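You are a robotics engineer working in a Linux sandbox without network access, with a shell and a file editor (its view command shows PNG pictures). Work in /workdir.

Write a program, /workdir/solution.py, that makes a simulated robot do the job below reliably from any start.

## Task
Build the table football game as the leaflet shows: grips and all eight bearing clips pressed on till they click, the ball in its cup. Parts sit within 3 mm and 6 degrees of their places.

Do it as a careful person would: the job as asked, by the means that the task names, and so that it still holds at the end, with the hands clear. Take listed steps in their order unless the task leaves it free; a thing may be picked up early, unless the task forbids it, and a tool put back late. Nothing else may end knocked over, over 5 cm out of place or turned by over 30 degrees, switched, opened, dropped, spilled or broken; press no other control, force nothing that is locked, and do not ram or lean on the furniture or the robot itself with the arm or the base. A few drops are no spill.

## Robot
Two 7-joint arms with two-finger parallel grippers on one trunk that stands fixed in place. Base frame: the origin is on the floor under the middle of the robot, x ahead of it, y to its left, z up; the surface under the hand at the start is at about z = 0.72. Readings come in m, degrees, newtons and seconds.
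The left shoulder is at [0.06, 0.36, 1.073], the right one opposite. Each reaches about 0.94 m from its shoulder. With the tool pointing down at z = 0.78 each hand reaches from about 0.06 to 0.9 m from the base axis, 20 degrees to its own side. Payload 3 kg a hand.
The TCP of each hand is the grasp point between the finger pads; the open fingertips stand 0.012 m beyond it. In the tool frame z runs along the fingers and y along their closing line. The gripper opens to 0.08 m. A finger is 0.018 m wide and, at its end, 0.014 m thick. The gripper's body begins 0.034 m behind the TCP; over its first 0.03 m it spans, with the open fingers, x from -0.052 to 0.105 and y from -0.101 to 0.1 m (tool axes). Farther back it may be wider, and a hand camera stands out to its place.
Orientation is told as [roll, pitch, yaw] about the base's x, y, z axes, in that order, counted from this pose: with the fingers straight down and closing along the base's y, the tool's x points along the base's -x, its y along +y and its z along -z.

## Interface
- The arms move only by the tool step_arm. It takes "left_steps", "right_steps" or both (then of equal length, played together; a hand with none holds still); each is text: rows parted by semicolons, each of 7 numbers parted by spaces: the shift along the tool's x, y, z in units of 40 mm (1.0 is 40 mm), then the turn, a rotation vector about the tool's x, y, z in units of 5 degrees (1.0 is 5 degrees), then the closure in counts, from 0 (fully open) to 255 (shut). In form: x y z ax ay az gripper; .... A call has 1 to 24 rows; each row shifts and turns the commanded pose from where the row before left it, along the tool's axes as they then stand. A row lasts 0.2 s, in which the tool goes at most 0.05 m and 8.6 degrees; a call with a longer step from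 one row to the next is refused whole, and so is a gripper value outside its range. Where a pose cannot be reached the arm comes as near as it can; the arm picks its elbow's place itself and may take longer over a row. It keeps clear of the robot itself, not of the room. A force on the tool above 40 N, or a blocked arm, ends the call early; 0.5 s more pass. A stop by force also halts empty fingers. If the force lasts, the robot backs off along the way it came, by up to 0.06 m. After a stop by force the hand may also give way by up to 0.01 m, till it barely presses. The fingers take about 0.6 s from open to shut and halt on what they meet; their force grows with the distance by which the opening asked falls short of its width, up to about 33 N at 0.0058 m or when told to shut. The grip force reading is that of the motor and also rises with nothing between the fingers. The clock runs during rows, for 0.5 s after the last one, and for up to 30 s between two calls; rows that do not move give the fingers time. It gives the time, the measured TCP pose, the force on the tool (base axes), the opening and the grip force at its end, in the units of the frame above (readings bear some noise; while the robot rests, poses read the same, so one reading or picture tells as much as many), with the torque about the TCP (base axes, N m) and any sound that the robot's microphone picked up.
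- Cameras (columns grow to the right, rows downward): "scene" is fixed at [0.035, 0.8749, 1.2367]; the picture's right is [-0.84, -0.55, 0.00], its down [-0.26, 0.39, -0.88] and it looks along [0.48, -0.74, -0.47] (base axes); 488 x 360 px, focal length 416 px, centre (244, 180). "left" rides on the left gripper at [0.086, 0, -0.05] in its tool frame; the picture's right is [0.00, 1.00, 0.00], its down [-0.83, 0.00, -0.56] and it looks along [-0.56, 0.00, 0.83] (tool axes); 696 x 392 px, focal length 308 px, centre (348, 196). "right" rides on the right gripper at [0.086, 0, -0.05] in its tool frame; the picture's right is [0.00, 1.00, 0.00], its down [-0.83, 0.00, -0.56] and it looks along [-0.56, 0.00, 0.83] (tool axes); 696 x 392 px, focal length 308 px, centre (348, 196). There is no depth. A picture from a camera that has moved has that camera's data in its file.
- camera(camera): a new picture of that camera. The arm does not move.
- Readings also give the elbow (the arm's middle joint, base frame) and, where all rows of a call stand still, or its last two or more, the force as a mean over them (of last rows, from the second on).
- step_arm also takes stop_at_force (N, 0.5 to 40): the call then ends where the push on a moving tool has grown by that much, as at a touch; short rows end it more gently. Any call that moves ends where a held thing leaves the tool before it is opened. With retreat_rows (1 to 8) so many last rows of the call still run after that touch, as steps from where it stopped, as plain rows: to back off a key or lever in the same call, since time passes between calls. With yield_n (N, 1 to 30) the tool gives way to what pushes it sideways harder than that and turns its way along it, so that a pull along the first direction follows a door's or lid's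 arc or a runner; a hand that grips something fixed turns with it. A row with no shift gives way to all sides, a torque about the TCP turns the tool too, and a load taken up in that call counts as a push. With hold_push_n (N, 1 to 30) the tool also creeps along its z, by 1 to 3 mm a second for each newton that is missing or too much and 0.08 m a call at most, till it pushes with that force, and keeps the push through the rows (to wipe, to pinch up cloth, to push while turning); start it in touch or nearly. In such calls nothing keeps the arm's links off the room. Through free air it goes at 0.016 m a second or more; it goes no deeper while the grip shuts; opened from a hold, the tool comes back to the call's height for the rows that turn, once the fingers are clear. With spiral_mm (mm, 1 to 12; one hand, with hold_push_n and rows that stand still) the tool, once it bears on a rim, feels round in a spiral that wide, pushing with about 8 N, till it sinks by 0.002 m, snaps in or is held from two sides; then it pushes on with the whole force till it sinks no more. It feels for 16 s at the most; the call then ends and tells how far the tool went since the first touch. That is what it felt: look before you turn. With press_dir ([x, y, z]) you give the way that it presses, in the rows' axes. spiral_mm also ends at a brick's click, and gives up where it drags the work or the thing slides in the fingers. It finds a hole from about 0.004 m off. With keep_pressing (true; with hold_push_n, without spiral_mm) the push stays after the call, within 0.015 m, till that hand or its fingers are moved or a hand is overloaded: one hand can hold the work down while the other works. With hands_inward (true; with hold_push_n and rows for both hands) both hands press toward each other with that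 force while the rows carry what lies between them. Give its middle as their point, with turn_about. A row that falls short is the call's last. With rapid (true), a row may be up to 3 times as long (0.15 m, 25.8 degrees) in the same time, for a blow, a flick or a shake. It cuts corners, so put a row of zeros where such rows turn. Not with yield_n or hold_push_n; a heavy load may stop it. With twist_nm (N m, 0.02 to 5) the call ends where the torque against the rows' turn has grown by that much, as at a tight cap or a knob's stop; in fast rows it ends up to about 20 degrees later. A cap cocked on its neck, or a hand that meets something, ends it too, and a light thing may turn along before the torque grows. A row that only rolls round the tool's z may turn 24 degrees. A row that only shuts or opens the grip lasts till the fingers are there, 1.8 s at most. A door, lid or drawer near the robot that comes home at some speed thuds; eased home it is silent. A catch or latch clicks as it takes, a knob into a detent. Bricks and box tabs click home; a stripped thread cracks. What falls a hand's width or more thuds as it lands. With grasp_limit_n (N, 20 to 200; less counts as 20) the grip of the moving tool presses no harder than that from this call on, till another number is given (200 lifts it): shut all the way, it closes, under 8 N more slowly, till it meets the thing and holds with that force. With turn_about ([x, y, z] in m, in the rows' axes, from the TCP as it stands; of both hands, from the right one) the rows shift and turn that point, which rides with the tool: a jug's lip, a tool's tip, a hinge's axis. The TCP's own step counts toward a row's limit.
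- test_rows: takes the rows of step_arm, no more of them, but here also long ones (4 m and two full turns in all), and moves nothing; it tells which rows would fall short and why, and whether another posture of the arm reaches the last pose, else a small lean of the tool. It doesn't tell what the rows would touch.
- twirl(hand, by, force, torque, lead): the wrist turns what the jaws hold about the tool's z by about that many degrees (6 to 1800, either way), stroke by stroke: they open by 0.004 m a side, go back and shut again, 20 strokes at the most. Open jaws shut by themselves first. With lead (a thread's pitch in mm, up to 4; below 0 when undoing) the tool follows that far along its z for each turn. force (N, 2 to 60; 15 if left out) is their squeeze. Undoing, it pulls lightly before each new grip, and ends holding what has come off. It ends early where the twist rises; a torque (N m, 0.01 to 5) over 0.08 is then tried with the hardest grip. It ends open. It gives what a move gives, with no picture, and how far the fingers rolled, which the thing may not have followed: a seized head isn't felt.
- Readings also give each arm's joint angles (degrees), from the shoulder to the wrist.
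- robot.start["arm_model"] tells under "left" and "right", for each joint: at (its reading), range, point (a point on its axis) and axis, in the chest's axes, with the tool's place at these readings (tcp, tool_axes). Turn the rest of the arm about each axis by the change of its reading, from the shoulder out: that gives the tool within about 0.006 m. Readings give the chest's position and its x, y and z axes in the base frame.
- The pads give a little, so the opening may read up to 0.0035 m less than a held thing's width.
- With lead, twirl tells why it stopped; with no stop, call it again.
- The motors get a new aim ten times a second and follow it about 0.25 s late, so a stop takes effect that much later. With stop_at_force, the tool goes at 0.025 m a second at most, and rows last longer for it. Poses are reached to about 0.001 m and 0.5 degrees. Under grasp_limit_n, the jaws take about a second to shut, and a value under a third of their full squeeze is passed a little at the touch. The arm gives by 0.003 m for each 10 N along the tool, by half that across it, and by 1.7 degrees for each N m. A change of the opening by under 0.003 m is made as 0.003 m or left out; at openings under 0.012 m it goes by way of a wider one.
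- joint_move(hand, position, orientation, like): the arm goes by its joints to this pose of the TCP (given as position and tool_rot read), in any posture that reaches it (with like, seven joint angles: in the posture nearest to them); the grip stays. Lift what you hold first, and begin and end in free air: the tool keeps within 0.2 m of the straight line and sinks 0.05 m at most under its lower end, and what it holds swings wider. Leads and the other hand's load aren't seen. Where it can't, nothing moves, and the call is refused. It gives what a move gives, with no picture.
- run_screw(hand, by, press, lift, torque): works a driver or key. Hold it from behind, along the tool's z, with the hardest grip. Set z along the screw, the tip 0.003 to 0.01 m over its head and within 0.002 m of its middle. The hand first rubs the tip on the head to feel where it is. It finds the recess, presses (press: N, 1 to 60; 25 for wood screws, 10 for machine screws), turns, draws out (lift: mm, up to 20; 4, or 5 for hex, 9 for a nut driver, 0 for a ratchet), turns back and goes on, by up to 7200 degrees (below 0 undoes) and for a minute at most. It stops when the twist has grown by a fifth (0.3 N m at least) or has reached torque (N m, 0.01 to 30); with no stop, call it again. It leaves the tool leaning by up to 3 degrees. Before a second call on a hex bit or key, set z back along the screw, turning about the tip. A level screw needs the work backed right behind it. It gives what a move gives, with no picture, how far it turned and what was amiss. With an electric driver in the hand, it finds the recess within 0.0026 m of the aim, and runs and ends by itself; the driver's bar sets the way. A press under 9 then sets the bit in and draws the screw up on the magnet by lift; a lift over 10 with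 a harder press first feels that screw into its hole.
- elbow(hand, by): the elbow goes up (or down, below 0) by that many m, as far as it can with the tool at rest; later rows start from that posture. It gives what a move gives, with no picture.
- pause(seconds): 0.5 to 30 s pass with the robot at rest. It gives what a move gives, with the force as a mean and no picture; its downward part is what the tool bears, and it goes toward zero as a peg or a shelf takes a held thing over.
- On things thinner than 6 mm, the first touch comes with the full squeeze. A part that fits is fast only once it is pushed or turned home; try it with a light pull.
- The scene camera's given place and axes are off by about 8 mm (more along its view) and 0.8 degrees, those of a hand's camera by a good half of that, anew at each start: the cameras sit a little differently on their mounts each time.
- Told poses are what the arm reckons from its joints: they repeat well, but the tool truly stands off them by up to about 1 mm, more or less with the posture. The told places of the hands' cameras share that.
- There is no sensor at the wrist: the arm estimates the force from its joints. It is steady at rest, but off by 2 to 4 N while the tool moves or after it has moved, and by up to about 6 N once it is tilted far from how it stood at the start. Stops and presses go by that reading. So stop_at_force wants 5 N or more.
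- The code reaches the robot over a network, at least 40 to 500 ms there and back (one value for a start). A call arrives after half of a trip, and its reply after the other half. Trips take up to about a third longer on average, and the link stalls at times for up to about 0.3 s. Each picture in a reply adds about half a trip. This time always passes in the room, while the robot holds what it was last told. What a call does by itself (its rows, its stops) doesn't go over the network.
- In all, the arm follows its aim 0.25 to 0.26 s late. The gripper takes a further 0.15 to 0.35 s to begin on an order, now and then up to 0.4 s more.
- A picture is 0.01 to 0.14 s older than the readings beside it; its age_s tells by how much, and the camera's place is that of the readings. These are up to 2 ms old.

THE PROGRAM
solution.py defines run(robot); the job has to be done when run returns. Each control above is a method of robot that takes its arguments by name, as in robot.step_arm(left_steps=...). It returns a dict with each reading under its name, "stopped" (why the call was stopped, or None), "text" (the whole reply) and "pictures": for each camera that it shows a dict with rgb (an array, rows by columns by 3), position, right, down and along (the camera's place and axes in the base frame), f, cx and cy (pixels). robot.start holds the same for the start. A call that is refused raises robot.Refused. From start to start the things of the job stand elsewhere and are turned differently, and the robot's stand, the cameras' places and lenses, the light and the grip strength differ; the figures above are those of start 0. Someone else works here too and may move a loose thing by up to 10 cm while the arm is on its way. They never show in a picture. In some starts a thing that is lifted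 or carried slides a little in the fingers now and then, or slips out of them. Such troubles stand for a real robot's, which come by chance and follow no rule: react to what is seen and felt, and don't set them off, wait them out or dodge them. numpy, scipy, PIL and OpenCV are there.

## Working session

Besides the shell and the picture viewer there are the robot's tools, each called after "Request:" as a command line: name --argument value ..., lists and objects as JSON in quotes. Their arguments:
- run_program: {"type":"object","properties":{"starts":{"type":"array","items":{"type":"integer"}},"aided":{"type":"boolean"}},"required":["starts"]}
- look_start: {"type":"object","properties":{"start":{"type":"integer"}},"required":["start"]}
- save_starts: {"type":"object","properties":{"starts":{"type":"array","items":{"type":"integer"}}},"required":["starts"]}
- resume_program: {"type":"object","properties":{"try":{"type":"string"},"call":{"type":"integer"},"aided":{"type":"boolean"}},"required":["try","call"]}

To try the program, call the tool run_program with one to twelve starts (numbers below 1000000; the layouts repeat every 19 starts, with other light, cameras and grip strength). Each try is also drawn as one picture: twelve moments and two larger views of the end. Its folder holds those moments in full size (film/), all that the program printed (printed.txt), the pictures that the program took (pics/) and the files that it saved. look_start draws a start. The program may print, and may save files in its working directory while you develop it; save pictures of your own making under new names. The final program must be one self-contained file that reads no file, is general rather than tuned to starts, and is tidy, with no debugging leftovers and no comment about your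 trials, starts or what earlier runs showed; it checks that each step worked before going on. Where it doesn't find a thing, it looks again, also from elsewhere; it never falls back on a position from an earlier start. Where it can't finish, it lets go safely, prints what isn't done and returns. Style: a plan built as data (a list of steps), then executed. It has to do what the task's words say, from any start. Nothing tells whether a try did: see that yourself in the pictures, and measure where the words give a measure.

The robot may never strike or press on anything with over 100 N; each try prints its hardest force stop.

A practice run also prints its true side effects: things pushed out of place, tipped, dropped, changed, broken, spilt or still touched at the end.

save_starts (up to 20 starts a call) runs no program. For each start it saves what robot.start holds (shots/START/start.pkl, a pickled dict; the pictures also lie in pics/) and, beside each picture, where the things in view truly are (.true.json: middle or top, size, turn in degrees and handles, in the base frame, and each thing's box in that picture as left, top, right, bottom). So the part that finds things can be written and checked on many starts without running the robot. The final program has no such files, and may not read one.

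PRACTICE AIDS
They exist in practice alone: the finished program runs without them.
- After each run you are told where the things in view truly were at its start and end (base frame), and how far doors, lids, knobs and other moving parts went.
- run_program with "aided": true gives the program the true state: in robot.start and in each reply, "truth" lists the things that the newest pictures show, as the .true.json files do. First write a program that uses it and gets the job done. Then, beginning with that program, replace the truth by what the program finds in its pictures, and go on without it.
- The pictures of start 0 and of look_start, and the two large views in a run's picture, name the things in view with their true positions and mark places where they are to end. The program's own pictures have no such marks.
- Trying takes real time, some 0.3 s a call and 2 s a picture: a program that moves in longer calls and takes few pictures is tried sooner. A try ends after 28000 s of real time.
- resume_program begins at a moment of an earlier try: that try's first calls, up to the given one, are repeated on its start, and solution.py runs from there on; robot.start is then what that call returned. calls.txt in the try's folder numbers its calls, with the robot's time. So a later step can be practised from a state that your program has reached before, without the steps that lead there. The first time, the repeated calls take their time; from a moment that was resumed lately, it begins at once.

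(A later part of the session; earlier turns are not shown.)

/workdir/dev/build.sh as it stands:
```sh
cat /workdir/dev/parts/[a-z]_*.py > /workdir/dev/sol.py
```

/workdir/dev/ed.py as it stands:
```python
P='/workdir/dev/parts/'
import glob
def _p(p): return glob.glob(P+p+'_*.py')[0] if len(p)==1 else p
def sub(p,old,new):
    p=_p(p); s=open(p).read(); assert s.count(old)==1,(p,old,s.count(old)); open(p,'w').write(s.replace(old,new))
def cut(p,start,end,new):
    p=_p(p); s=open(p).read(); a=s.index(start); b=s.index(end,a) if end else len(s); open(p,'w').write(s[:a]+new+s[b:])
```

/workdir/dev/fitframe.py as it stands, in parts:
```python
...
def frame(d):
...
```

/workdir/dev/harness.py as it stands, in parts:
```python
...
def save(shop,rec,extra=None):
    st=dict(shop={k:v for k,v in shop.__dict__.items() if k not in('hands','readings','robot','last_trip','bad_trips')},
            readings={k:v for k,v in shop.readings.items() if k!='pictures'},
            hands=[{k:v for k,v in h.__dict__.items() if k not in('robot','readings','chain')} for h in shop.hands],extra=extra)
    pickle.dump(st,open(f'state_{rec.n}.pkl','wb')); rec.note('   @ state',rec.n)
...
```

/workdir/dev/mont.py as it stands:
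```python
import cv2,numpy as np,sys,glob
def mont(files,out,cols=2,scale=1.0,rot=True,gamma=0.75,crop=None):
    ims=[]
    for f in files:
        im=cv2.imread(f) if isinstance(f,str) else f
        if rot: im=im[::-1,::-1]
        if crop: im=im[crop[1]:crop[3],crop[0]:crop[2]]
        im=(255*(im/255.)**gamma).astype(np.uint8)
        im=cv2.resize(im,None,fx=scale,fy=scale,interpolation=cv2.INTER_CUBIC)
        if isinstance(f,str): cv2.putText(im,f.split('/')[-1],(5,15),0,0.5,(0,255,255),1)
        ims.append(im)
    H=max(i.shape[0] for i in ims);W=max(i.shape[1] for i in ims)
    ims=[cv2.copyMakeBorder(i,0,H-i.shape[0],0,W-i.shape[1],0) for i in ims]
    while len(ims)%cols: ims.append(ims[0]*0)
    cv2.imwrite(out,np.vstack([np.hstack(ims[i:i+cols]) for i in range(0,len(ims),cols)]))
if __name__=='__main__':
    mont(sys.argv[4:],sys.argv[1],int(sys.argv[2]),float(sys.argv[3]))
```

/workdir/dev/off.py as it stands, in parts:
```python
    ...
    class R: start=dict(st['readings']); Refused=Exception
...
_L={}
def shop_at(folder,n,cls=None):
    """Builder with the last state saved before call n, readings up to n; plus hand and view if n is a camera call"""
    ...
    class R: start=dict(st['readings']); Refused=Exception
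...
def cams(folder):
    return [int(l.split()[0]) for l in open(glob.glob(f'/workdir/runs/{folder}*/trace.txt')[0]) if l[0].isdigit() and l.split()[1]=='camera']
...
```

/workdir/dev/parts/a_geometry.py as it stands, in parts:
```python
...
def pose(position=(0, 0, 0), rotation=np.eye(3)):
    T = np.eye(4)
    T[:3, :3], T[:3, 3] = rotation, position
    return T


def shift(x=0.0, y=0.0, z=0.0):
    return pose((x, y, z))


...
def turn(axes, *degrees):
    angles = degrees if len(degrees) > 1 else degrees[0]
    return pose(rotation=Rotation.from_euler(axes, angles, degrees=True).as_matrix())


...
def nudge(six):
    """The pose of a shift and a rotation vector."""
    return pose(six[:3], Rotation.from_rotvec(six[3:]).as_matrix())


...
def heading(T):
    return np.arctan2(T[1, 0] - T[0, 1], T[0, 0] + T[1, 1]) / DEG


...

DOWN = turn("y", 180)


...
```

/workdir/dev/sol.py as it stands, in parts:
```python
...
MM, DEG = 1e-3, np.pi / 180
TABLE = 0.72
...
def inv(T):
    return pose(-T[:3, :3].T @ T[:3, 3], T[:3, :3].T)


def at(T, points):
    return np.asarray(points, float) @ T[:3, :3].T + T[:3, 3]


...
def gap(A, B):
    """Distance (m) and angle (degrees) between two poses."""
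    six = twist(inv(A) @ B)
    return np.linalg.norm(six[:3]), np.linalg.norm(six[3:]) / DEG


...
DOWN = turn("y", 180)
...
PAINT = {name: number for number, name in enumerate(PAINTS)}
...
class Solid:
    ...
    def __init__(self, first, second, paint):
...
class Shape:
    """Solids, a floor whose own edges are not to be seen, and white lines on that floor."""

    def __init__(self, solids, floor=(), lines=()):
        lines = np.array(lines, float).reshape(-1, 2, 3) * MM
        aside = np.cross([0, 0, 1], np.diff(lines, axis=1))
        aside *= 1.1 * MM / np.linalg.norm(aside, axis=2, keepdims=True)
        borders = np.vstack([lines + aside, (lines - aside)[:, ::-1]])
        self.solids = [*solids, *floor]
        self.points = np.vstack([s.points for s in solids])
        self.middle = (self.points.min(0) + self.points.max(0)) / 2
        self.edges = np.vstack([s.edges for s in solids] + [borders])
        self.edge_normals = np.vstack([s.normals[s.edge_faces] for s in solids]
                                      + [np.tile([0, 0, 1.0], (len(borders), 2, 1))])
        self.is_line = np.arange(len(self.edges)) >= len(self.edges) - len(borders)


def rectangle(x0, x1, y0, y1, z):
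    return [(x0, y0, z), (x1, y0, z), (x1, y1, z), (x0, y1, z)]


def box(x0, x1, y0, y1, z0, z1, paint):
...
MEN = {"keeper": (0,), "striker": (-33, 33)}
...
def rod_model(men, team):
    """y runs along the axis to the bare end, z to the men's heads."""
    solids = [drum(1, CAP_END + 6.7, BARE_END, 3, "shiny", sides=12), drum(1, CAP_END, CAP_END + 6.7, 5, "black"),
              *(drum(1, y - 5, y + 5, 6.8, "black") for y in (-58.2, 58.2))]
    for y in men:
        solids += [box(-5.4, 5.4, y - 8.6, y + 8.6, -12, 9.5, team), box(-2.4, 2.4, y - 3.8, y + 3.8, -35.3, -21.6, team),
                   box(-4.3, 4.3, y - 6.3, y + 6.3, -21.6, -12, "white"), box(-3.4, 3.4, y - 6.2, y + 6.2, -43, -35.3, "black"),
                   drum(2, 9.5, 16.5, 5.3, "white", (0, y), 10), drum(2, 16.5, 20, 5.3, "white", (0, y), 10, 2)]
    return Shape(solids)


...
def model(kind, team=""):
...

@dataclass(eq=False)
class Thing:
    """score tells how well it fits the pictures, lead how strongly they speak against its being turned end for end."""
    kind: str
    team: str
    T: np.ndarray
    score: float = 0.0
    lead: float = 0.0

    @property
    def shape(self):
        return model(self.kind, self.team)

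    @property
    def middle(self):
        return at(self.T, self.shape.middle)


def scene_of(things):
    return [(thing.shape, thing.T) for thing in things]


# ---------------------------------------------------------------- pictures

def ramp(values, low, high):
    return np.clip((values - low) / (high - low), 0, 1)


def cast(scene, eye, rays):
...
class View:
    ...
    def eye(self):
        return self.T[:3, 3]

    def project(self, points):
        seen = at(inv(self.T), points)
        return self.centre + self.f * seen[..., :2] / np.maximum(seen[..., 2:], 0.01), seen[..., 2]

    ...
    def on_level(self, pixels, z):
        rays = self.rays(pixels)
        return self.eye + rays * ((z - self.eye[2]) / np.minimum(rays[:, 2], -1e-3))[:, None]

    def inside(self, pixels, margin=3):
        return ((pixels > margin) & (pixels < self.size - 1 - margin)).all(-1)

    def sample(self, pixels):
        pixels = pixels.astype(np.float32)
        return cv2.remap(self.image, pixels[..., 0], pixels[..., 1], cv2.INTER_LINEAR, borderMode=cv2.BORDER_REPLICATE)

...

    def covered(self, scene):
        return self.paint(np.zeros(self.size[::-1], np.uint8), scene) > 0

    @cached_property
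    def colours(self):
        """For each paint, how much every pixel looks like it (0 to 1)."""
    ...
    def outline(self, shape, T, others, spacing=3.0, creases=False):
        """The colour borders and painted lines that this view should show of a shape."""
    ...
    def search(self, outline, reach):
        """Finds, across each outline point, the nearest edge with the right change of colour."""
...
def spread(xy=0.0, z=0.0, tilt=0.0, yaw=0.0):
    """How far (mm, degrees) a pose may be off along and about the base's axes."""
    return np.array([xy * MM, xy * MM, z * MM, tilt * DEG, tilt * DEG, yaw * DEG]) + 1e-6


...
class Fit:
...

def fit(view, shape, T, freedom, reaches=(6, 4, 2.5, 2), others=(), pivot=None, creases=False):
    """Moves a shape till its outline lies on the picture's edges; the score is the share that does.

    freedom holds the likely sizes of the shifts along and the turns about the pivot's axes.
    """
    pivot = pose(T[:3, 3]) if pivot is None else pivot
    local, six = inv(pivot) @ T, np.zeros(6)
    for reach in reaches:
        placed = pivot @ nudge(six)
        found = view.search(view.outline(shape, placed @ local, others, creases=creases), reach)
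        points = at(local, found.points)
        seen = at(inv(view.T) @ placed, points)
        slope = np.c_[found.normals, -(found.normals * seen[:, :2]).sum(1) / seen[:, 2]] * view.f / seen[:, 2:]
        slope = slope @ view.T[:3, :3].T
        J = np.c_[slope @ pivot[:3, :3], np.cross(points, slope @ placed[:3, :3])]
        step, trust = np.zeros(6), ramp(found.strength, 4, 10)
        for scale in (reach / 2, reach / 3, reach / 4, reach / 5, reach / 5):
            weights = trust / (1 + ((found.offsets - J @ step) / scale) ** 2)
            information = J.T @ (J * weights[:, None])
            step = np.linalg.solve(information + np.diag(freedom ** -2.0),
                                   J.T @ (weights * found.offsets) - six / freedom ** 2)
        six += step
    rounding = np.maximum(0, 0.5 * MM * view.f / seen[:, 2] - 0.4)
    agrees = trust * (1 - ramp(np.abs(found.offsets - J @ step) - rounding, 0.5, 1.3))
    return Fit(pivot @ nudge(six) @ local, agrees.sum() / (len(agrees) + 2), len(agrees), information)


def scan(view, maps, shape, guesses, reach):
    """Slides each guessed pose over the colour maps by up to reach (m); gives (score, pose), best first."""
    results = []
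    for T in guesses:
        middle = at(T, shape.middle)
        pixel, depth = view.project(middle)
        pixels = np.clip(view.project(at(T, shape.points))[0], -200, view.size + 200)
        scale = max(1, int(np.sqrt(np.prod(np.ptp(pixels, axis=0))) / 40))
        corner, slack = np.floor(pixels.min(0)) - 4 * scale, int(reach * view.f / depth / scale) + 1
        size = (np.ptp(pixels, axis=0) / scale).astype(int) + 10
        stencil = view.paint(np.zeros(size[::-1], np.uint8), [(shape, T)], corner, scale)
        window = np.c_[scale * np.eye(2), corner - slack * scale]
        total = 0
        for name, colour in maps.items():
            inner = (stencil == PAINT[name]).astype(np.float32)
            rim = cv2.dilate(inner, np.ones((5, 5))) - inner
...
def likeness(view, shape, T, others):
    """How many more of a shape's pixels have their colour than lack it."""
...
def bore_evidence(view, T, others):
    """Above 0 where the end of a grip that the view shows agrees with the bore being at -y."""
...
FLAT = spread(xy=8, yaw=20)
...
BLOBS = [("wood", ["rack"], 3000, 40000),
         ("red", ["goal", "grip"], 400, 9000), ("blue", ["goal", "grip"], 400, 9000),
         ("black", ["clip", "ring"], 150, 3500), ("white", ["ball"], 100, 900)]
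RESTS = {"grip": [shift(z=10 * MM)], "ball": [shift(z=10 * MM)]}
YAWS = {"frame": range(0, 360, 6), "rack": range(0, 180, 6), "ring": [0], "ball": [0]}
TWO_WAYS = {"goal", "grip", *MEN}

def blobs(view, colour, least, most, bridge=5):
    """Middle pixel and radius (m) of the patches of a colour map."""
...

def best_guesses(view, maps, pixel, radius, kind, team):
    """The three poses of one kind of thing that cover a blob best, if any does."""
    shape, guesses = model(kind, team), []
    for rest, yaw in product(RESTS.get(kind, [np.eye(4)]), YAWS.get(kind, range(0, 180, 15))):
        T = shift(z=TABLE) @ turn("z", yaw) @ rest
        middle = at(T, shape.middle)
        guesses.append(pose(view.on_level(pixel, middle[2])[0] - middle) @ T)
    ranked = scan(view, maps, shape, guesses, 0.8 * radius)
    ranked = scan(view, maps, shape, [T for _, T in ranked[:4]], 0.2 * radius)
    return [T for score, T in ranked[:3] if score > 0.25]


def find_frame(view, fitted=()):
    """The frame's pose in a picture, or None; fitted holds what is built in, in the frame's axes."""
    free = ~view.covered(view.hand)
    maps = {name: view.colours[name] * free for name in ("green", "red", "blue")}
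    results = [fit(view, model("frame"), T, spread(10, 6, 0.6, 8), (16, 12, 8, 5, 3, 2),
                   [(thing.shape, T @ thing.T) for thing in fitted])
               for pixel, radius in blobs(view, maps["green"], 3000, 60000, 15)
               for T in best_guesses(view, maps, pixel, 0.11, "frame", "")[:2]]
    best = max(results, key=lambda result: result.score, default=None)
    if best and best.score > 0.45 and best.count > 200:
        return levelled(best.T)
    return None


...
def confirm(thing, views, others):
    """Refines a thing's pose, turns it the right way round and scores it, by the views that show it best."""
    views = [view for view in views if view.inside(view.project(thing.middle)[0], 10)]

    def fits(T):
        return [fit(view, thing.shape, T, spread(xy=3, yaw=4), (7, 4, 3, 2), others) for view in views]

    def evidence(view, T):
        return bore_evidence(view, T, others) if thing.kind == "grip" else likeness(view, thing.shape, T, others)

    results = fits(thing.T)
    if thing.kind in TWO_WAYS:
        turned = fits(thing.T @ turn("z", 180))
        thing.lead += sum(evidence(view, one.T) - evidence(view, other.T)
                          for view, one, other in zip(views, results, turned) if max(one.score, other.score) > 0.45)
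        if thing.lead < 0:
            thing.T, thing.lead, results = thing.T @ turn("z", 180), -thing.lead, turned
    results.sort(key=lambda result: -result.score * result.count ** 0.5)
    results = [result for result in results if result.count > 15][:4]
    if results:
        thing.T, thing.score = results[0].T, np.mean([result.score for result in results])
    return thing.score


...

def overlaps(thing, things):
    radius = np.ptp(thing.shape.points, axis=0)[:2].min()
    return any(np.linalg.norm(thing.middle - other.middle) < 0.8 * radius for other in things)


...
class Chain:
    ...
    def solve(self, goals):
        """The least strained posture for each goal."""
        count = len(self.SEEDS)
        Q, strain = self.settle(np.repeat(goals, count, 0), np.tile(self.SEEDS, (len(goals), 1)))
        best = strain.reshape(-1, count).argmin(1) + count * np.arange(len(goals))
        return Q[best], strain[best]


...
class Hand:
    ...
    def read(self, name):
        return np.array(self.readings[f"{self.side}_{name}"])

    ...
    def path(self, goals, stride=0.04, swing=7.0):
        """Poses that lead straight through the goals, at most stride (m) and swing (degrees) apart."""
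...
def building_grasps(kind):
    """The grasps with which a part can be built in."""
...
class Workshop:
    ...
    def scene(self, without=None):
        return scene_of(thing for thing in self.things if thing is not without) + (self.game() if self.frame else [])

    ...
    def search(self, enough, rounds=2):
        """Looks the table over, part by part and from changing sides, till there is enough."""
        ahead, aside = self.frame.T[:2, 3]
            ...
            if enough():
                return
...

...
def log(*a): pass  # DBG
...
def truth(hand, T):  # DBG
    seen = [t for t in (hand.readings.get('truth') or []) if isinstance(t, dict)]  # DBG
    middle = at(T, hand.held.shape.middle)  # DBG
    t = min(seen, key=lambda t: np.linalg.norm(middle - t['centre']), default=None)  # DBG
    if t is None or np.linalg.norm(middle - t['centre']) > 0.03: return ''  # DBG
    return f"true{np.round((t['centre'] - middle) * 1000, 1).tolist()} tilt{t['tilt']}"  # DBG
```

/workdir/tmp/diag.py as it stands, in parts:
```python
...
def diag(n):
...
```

View /workdir/tmp/m.png

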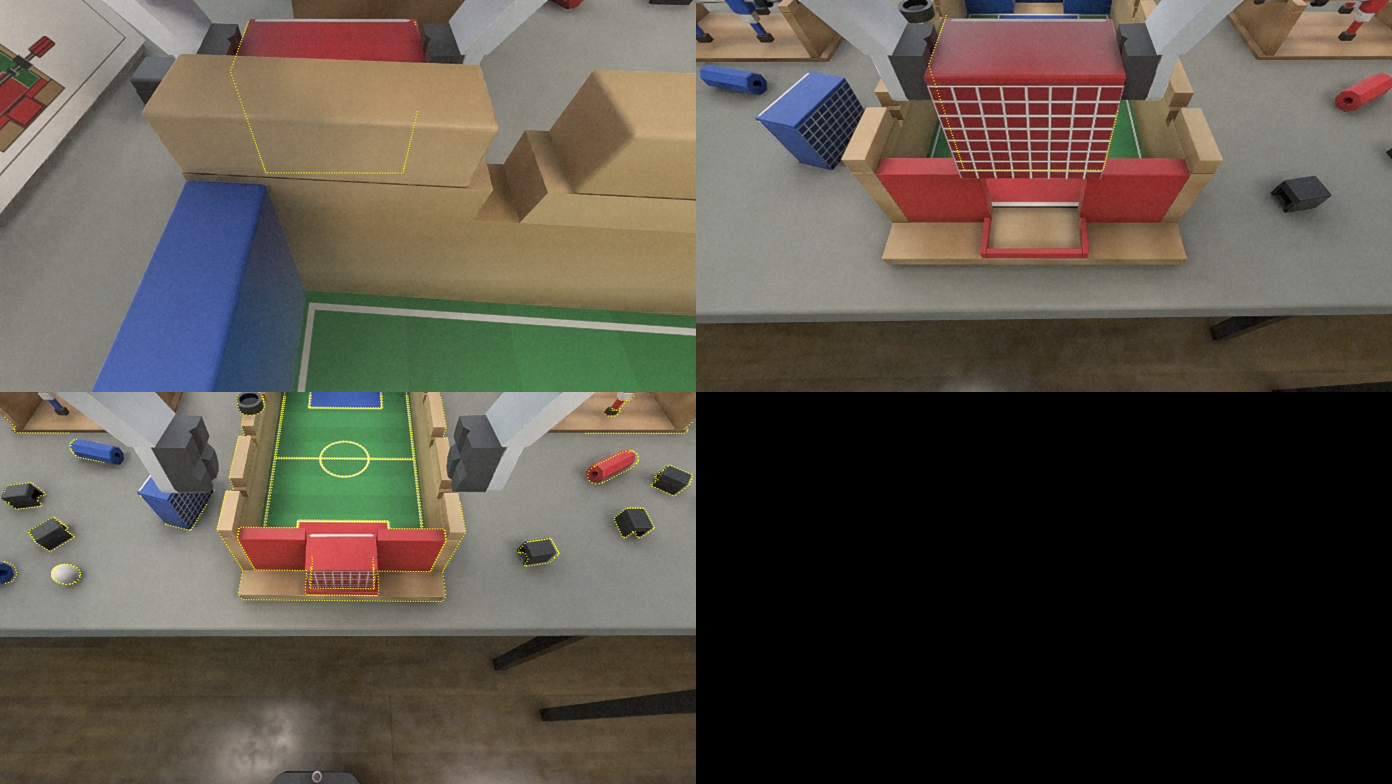

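```bash
cd /workdir; export OMP_NUM_THREADS=1 OPENBLAS_NUM_THREADS=1; cat > dev/t_inhand.py <<'E'
import sys,re,os; sys.path.insert(0,'/workdir/dev')
from off import *
import off
from multiprocessing import Pool
NAME={'clip':'bearing clip','goal':'goal','grip':'rod grip'}
def one(f):
    f=os.path.basename(f); first=False; out=[]
    for l in open(f'/workdir/runs/{f}/trace.txt'):
        if l[0].isdigit(): n=int(l.split()[0])
        m=re.search(r'# take (\w+) (\w*) (\w+) \[(.*?)\] grasp \[(.*?)\] (\S+) (\S+)',l)
        if m: first=True; tk=m
        m=re.search(r'# load clip .* true\[(.*?)\] tilt0',l)
        if m and first and tk[7]=='0':
            g=np.array(eval(tk[5]))
            G=[x for x in building_grasps('clip') if np.abs(x.T[:3,3]*1000-g).max()<0.02]
            shop,hand,view=shop_at(f,n)
            if G and hand:
                v=np.array(eval(m[1]))*MM
                t=min((t for t in shop.readings['truth'] if t['name']=='bearing clip'),key=lambda t:np.linalg.norm(hand.T[:3,3]-t['centre']))
                mid=np.array(t['centre'])-v
                T=shift(mid[0],mid[1],TABLE)@turn('z',heading(hand.T@DOWN))
                others=[x for x in shop.scene() if np.linalg.norm(x[1][:3,3]-T[:3,3])>0.02]
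                res=[]
                for cr in (False,True):
                    r=max((fit(view,model('clip'),T@shift(dx*MM),np.array([1.5*MM,0.5*MM,0.1*MM,1e-6,1e-6,1e-6]),(6,4,3,2),others,T@shift(dx*MM),creases=cr) for dx in(0,-2,2)),key=lambda r:r.score)
                    res+=[(inv(T)@r.T)[0,3]*1000,r.score,r.count]
                out.append([int(f.split('start')[1]),hand.side=='left',(T[:3,:3].T@v)[0]*1000,*res])
        if '# load' in l: first=False
    off._L.clear()
    return out
if __name__=='__main__':
    with Pool(2) as p: R=np.array(sum(p.map(one,sorted(glob.glob('/workdir/runs/02[01]_*'))),[]),float)
    np.save('/workdir/tmp/inhand.npy',R)
    for k in (3,6):
        ok=(R[:,k+1]>0.5)&(R[:,k+2]>35); e=R[ok,2]; x=R[ok,k]
        print(ok.sum(),len(R),'true sd',e.std().round(2),'mean',e.mean().round(2),'fit mean',x.mean().round(2),'resid sd',(e-x).std().round(2),'half',(e-x/2).std().round(2),'corr',np.corrcoef(e,x)[0,1].round(2))
    print(R[np.abs(R[:,2])>1.2].round(1))
E
time python dev/t_inhand.py
```

```text
67 70 true sd 0.76 mean 0.3 fit mean 0.54 resid sd 0.92 half 0.75 corr 0.27
70 70 true sd 0.75 mean 0.29 fit mean 0.06 resid sd 0.79 half 0.71 corr 0.32
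[[  1.    1.    1.8   0.9   0.6  57.    0.8   0.8 166. ]
 [  3.    0.    1.6   1.3   0.7  57.    0.5   0.8 181. ]
 [ 10.    0.    1.2   1.2   0.6  67.    0.    0.5 195. ]
 [ 10.    1.    1.7   1.1   0.7  62.    0.2   0.8 209. ]
 [ 10.    1.   -1.6  -0.6   0.7  67.   -0.5   0.6 210. ]
 [ 13.    1.   -1.6  -0.8   0.6  60.    0.1   0.7 189. ]
 [  7.    0.    2.    2.5   0.7  55.    1.7   0.8 174. ]
 [  7.    0.    1.6   0.6   0.6  59.   -0.2   0.7 190. ]
 [  9.    1.   -1.2  -0.5   0.8  97.   -0.4   0.7 204. ]
 [  9.    1.    2.    0.9   0.6  59.   -0.    0.6 205. ]]
real	0m8.582s
user	0m14.775s
sys	0m1.154s
```

```bash
cd /workdir; export OMP_NUM_THREADS=1 OPENBLAS_NUM_THREADS=1; cp -r dev/parts dev/parts_v021
python - <<'E'
import sys,re; sys.path.insert(0,'dev')
from ed import *
# ---- geometry
sub('a','''DOWN = turn("y", 180)
''','''def about(point, R):
    """The turn R about a point."""
    return pose(point) @ R @ pose(-np.asarray(point))


DOWN = turn("y", 180)
RESTS = [np.eye(4), turn("x", 90), turn("x", -90), turn("y", 90), turn("y", -90), turn("x", 180)]
''')
# ---- models
sub('b','def __init__(self, solids, floor=(), lines=()):','def __init__(self, solids, floor=(), lines=(), middle=None):')
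sub('b','self.middle = (self.points.min(0) + self.points.max(0)) / 2','self.middle = (self.points.min(0) + self.points.max(0)) / 2 if middle is None else middle')
sub('b','''        self.is_line = np.arange(len(self.edges)) >= len(self.edges) - len(borders)
''','''        self.is_line = np.arange(len(self.edges)) >= len(self.edges) - len(borders)

    def resting(self, R, place, level=TABLE):
        """The pose at which it is turned by R, has its middle over a place and its lowest point on a level."""
        x, y, _ = at(R, self.middle)
        return shift(place[0] - x, place[1] - y, level - at(R, self.points)[:, 2].min()) @ R
''')
sub('b','''(0, y), 10, 2)]
    return Shape(solids)''','''(0, y), 10, 2)]
    return Shape(solids, middle=np.zeros(3))''')
cut('b','@dataclass(eq=False)\nclass Thing','    @property\n    def shape','''@dataclass(eq=False)
class Thing:
    """score tells how well it fits the pictures, lead how strongly they speak against its being turned end for end.

    A doubtful thing may have toppled, and has not been looked at closely since.
    """
    kind: str
    team: str
    T: np.ndarray
    score: float = 0.0
    lead: float = 0.0
    doubtful: bool = False

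''')
sub('b','''        return at(self.T, self.shape.middle)

''','''        return at(self.T, self.shape.middle)

    @property
    def rest(self):
        """The index in RESTS of the side that it lies on."""
        return int(np.argmax([rest[2, :3] @ self.T[2, :3] for rest in RESTS]))

    def flat(self):
        """Its pose if it lay flat on the table."""
        rest = RESTS[self.rest]
        return self.shape.resting(turn("z", heading(self.T @ inv(rest))) @ rest, self.middle)

''')
# ---- vision: joint fit
cut('c','def fit(view,','def scan(','''def fit(views, shape, T, freedom, reaches=(6, 4, 2.5, 2), others=(), pivot=None, creases=False):
    """Moves a shape till its outline lies on the pictures' edges; the score is the share that does.

    freedom holds the likely sizes of the shifts along and the turns about the pivot's axes.
    """
    pivot = pose(T[:3, 3]) if pivot is None else pivot
    local, six = inv(pivot) @ T, np.zeros(6)

    def observe(view, placed, reach):
        found = view.search(view.outline(shape, placed @ local, others, creases=creases), reach)
        points = at(local, found.points)
        seen = at(inv(view.T) @ placed, points)
        slope = np.c_[found.normals, -(found.normals * seen[:, :2]).sum(1) / seen[:, 2]] * view.f / seen[:, 2:]
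        slope = slope @ view.T[:3, :3].T
        J = np.c_[slope @ pivot[:3, :3], np.cross(points, slope @ placed[:3, :3])]
        return J, found.offsets, ramp(found.strength, 4, 10), np.maximum(0, 0.5 * MM * view.f / seen[:, 2] - 0.4)

    for reach in reaches:
        J, offsets, trust, rounding = map(np.concatenate, zip(*(observe(view, pivot @ nudge(six), reach) for view in views)))
        step = np.zeros(6)
        for scale in (reach / 2, reach / 3, reach / 4, reach / 5, reach / 5):
            weights = trust / (1 + ((offsets - J @ step) / scale) ** 2)
            information = J.T @ (J * weights[:, None])
            step = np.linalg.solve(information + np.diag(freedom ** -2.0), J.T @ (weights * offsets) - six / freedom ** 2)
        six += step
    agrees = trust * (1 - ramp(np.abs(offsets - J @ step) - rounding, 0.5, 1.3))
    return Fit(pivot @ nudge(six) @ local, agrees.sum() / (len(agrees) + 2), len(agrees), information)


''')
import glob
for p in glob.glob('dev/parts/[d-i]_*.py'):
    s=open(p).read(); s=re.sub(r'(?<![\w.])fit\(view, ','fit([view], ',s); open(p,'w').write(s)
sub('c','def scan(view, maps, shape, guesses, reach):\n    """Slides each guessed pose over the colour maps by up to reach (m); gives (score, pose), best first."""',
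 'def scan(view, maps, shape, guesses, reach, grain):\n    """Slides each guessed pose over the colour maps by up to reach, in steps of grain (m); gives (score, pose), best first."""')
sub('c','scale = max(1, int(np.sqrt(np.prod(np.ptp(pixels, axis=0))) / 40))','scale = max(1, int(grain * view.f / depth))')
sub('c','''    def covered(self, scene):
        return self.paint(np.zeros(self.size[::-1], np.uint8), scene) > 0
''','''    def painted(self, scene):
        return self.paint(np.zeros(self.size[::-1], np.uint8), scene)

    def covered(self, scene):
        return self.painted(scene) > 0
''')
# ---- finder
cut('d','RESTS = {','TWO_WAYS','''YAWS = {"frame": range(0, 360, 6), "rack": range(0, 180, 6), "ring": [0], "ball": [0], **dict.fromkeys(MEN, range(0, 180, 10))}
''')
cut('d','def best_guesses','def find_frame','''def best_guesses(view, maps, pixel, radius, kind, team, rests=RESTS[:1], height=0.0):
    """The three poses of one kind of thing that cover a blob best, if any does; its middle is at least at a height."""
    shape, guesses = model(kind, team), []
    for rest, yaw in product(rests, YAWS.get(kind, range(0, 180, 15))):
        T = shape.resting(turn("z", yaw) @ rest, (0, 0))
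        middle = at(T, shape.middle)
        guesses.append(pose(view.on_level(pixel, max(middle[2], height))[0] - middle) @ T)
    reach, grain = (0.05, 0.002) if kind in MEN else (0.8 * radius, radius / 17)
    ranked = scan(view, maps, shape, guesses, reach, grain)
    ranked = scan(view, maps, shape, [T for _, T in ranked[:4]], reach / 4, grain)
    return [T for score, T in ranked[:3] if score > 0.25]


''')
sub('d','''def overlaps(thing, things):''','''# For parts that have fallen: the ways to lie that differ in outline, and the turns that leave the outline much alike.
LYING = {"goal": [[RESTS[k]] for k in (0, 1, 3)], "clip": [[RESTS[k]] for k in (0, 3)],
         "grip": [[RESTS[k]] for k in (0, 1)], "ball": [RESTS[:1]],
         **dict.fromkeys(MEN, [[turn("yx", roll, tilt) for tilt in (0, 14, -14)] for roll in (0, 45, -45, 87, -87)])}
ALIKE = {"goal": [turn(axis, 180) for axis in "xyz"], "clip": [turn("x", angle) for angle in (90, 180, 270)],
         "ball": [], **dict.fromkeys(("grip", *MEN), [turn("z", 180)])}


def free_fit(views, kind, team, T, reaches, others):
    """A fit in all six directions; what then lies about flat on the table is taken to lie just so."""
    thing = Thing(kind, team, T)
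    freedom = spread(6, 6, 0, 0) if kind == "ball" else spread(6, 6, 5, 8)
    thing.T = fit(views, thing.shape, T, freedom, reaches, others, pose(thing.middle)).T
    distance, angle = gap(thing.T @ pose(thing.shape.middle), thing.flat() @ pose(thing.shape.middle))
    if kind not in MEN and distance < 0.005 and angle < 10:
        thing.T, freedom = thing.flat(), FLAT
    result = fit(views, thing.shape, thing.T, freedom, (3, 2), others, pose(thing.middle))
    thing.T, thing.score = result.T, result.score * min(1, result.count / 30)
    return thing


def find_fallen(views, known, kind, team):
    """The likeliest part of one kind that lies in any way and maybe on top of something, or None."""
    paint, options = team or {"clip": "black", "ball": "white"}[kind], []
    least, most = (60, 1500) if kind in MEN else next(sizes for name, _, *sizes in BLOBS if name == paint)
    maps = []
    for view in views:
        painted = view.painted(known)
        taken = {name: np.float32((painted == PAINT[name]) | view.covered(view.hand)) for name in (paint, "black")[:1 + (kind in MEN)]}
        maps.append({name: view.colours[name] * (1 - cv2.dilate(mask, np.ones((7, 7)))) for name, mask in taken.items()})
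    heights = TABLE + np.arange(0.005, 0.11, 0.002)
    for view, own in zip(views, maps):
        for pixel, radius in blobs(view, own[paint], least, most):
            ray = np.vstack([view.on_level(pixel, height) for height in heights])
            if any(np.linalg.norm(ray - thing.middle, axis=1).min() < max(radius, 0.05 * (kind in MEN)) and thing.score > 0.7 for thing in options):
                continue
            votes = sum(cv2.remap(cv2.GaussianBlur(other[paint], (0, 0), 0.5 * radius * view.f / view.project(ray[0])[1]),
                                  np.float32(witness.project(ray)[0][None]), None, cv2.INTER_LINEAR)[0]
                        for witness, other in zip(views, maps) if witness is not view)
            if np.max(votes) > 0.2:
                options += [free_fit(views, kind, team, T, (12, 8, 5, 3), known)
                            for rests, height in product(LYING[kind], (0, heights[votes.argmax()]))
                            for T in best_guesses(view, own, pixel, radius, kind, team, rests, height)[:1]]
    log('fallen options', sorted((round(float(t.score), 2) for t in options), reverse=True)[:8], len(options))  # DBG
    best = max(options, key=lambda thing: thing.score, default=None)
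    if not best or best.score < 0.4:
        return None
    options = [best] + [free_fit(views, kind, team, best.T @ about(best.shape.middle, R), (5, 3), known) for R in ALIKE[kind]]
    weights = [sum(evidence(view, thing, known) for view in views) for thing in options]
    log('alike', [(t.rest, round(float(t.score), 2), round(float(w))) for t, w in zip(options, weights)])  # DBG
    best = options[np.argmax(weights)]
    best.lead = max(weights) - sorted([-np.inf, *weights])[-2]
    return best if best.score > 0.5 else None


def evidence(view, thing, others):
    """A measure by which poses of much the same outline can be compared."""
    if thing.kind == "grip":
        return bore_evidence(view, thing.T, others)
    if thing.kind == "clip":
        result = fit([view], thing.shape, thing.T, spread(xy=1, yaw=1), (3, 2), others, creases=True)
        return result.count * (2 * result.score - 1)
    return likeness(view, thing.shape, thing.T, others)


def find_edge(views, frame):
    """How far ahead the table begins: the line short of the frame across which the pictures change most."""
    xs, ys = np.meshgrid(np.arange(0.1, frame.T[0, 3] - 0.12, 0.002), np.arange(-0.5, 0.5, 0.01), indexing="ij")
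    changes = []
    for view in views:
        pixels, depth = view.project(np.stack([xs, ys, 0 * xs + TABLE], -1))
        logs = np.where(((depth > 0.05) & view.inside(pixels))[..., None], np.log(view.sample(pixels) + 8), np.nan)
        changes.append(np.abs(logs[6:] - logs[:-6]).sum(2))
    changes = np.hstack(changes)
    strength = [np.nanmedian(row) if np.isfinite(row).sum() > 30 else 0 for row in changes]
    return xs[3 + np.argmax(strength), 0]


def overlaps(thing, things):''')
cut('d','    def evidence(view, T):','    results = fits(thing.T)','''    def weight(view, result):
        return evidence(view, Thing(thing.kind, thing.team, result.T), others)

''')
sub('d','evidence(view, one.T) - evidence(view, other.T)','weight(view, one) - weight(view, other)')
sub('z','middle = at(T, hand.held.shape.middle)','middle = at(T, (hand.held.shape.points.min(0) + hand.held.shape.points.max(0)) / 2)')
E
sh dev/build.sh; cat > tmp/d8.py <<'E'
import sys; sys.path.insert(0,'/workdir/dev')
from off import *
import os,off
for f in sorted(glob.glob('/workdir/runs/02[01]_*')):
    f=os.path.basename(f); cs=[n for n in cams(f) if n<=40]
    vs=[]
    for n in cs:
        shop,hand,v=shop_at(f,n); vs.append(v)
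    racks=[t.T[0,3] for t in shop.things if t.kind=='rack']
    e=find_edge(vs,shop.frame); print(f[4:],len(vs),round(e,3),round(racks[0]-e,3),end=' | '); off._L.clear()
E
python tmp/d8.py; (time python dev/t_find.py) 2>&1 | cut -c1-200
```

```text
start1 12 0.352 0.316 | start2 12 0.358 0.311 | start3 12 0.36 0.311 | start4 12 0.308 0.314 | start10 12 0.304 0.315 | start11 12 0.404 0.317 | start12 12 0.252 0.318 | start13 12 0.406 0.319 | start14 12 0.404 0.316 | start15 12 0.254 0.318 | start16 12 0.31 0.309 | start5 12 0.304 0.316 | start6 12 0.402 0.319 | start7 12 0.402 0.318 | start8 12 0.404 0.319 | start9 12 0.454 0.315 | 0 17s clips8| MISS keeper rod[0.54, -0.338] MISS striker rod[0.6, -0.338] MISS striker rod[0.54, 0.358] MISS keeper rod[0.6, 0.358] | extra keeper:0.82 striker:0.81 striker:0.82 keeper:0.79
1 17s clips8| MISS keeper rod[0.64, -0.438] MISS striker rod[0.7, -0.438] MISS striker rod[0.64, 0.258] MISS keeper rod[0.7, 0.258] | extra striker:0.81 keeper:0.81 keeper:0.74 striker:0.80 grip:0.64@
2 23s clips8| MISS keeper rod[0.64, -0.388] MISS striker rod[0.7, -0.388] MISS striker rod[0.64, 0.308] MISS keeper rod[0.7, 0.308] | extra keeper:0.85 striker:0.83 striker:0.82 keeper:0.77
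3 18s clips8| MISS keeper rod[0.64, -0.438] MISS striker rod[0.7, -0.438] MISS striker rod[0.64, 0.258] MISS keeper rod[0.7, 0.258] | extra striker:0.82 keeper:0.83 striker:0.76 keeper:0.75 grip:0.63@
4 18s clips8| MISS keeper rod[0.59, -0.338] MISS striker rod[0.65, -0.338] MISS striker rod[0.59, 0.358] MISS keeper rod[0.65, 0.358] ball:0.66/0.7 | extra keeper:0.83 striker:0.84 keeper:0.79 striker
5 20s clips8| MISS keeper rod[0.59, -0.388] MISS striker rod[0.65, -0.388] MISS striker rod[0.59, 0.308] MISS keeper rod[0.65, 0.308] | extra keeper:0.77 striker:0.80 striker:0.80 keeper:0.82 clip:0.5
6 22s clips7| MISS keeper rod[0.69, -0.288] MISS striker rod[0.75, -0.288] MISS striker rod[0.69, 0.408] MISS keeper rod[0.75, 0.408] MISS bearing clip[0.493, -0.068] | extra keeper:0.78 striker:0.81 
7 21s clips8| MISS keeper rod[0.69, -0.288] MISS striker rod[0.75, -0.288] MISS striker rod[0.69, 0.408] MISS keeper rod[0.75, 0.408] | extra keeper:0.76 striker:0.76 keeper:0.71 striker:0.79
8 19s clips9| MISS keeper rod[0.69, -0.338] MISS striker rod[0.75, -0.338] MISS striker rod[0.69, 0.358] MISS keeper rod[0.75, 0.358] | extra keeper:0.84 striker:0.81 keeper:0.70@0.75,0.35 striker:0.7
9 21s clips8| MISS keeper rod[0.74, -0.288] MISS striker rod[0.8, -0.288] MISS striker rod[0.74, 0.408] MISS keeper rod[0.8, 0.408] | extra keeper:0.76 striker:0.76 keeper:0.67@0.80,0.39 striker:0.70 
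10 17s clips8| MISS keeper rod[0.59, -0.388] MISS striker rod[0.65, -0.388] MISS striker rod[0.59, 0.308] MISS keeper rod[0.65, 0.308] gripdir11 clip:0.66/0.4 | extra keeper:0.78 striker:0.80 keeper:0
11 19s clips8| MISS keeper rod[0.69, -0.388] MISS striker rod[0.75, -0.388] MISS striker rod[0.69, 0.308] MISS keeper rod[0.75, 0.308] | extra keeper:0.81 striker:0.82 striker:0.80 keeper:0.73 clip:0.
12 24s clips9| MISS keeper rod[0.54, -0.338] MISS striker rod[0.6, -0.338] MISS striker rod[0.54, 0.358] MISS keeper rod[0.6, 0.358] | extra striker:0.86 keeper:0.83 striker:0.84 keeper:0.79 clip:0.51
13 21s clips8| MISS keeper rod[0.69, -0.338] MISS striker rod[0.75, -0.338] MISS striker rod[0.69, 0.358] MISS keeper rod[0.75, 0.358] clipyaw91 clip:0.55/4.4 | extra keeper:0.83 striker:0.82 keeper:0
14 20s clips8| MISS keeper rod[0.69, -0.438] MISS striker rod[0.75, -0.438] MISS striker rod[0.69, 0.258] MISS keeper rod[0.75, 0.258] gripdir2 | extra keeper:0.83 striker:0.83 keeper:0.82 striker:0.8
15 18s clips8| MISS keeper rod[0.54, -0.438] MISS striker rod[0.6, -0.438] MISS striker rod[0.54, 0.258] MISS keeper rod[0.6, 0.258] | extra striker:0.82 keeper:0.81 keeper:0.73 striker:0.76
16 18s clips7| MISS keeper rod[0.59, -0.388] MISS striker rod[0.65, -0.388] MISS striker rod[0.59, 0.308] MISS keeper rod[0.65, 0.308] ball:0.67/1.0 | extra striker:0.83 keeper:0.80 striker:0.80 keepe
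17 21s clips8| MISS keeper rod[0.64, -0.338] MISS striker rod[0.7, -0.338] MISS striker rod[0.64, 0.358] MISS keeper rod[0.7, 0.358] grip:0.95/4.2 grip:0.94/4.0 ball:0.56/1.0 | extra keeper:0.80 strik
18 19s clips8| MISS keeper rod[0.69, -0.288] MISS striker rod[0.75, -0.288] MISS striker rod[0.69, 0.408] MISS keeper rod[0.75, 0.408] gripdir1 | extra striker:0.79 keeper:0.81 keeper:0.75 striker:0.7

real	3m12.896s
user	6m11.490s
sys	0m0.526s
```

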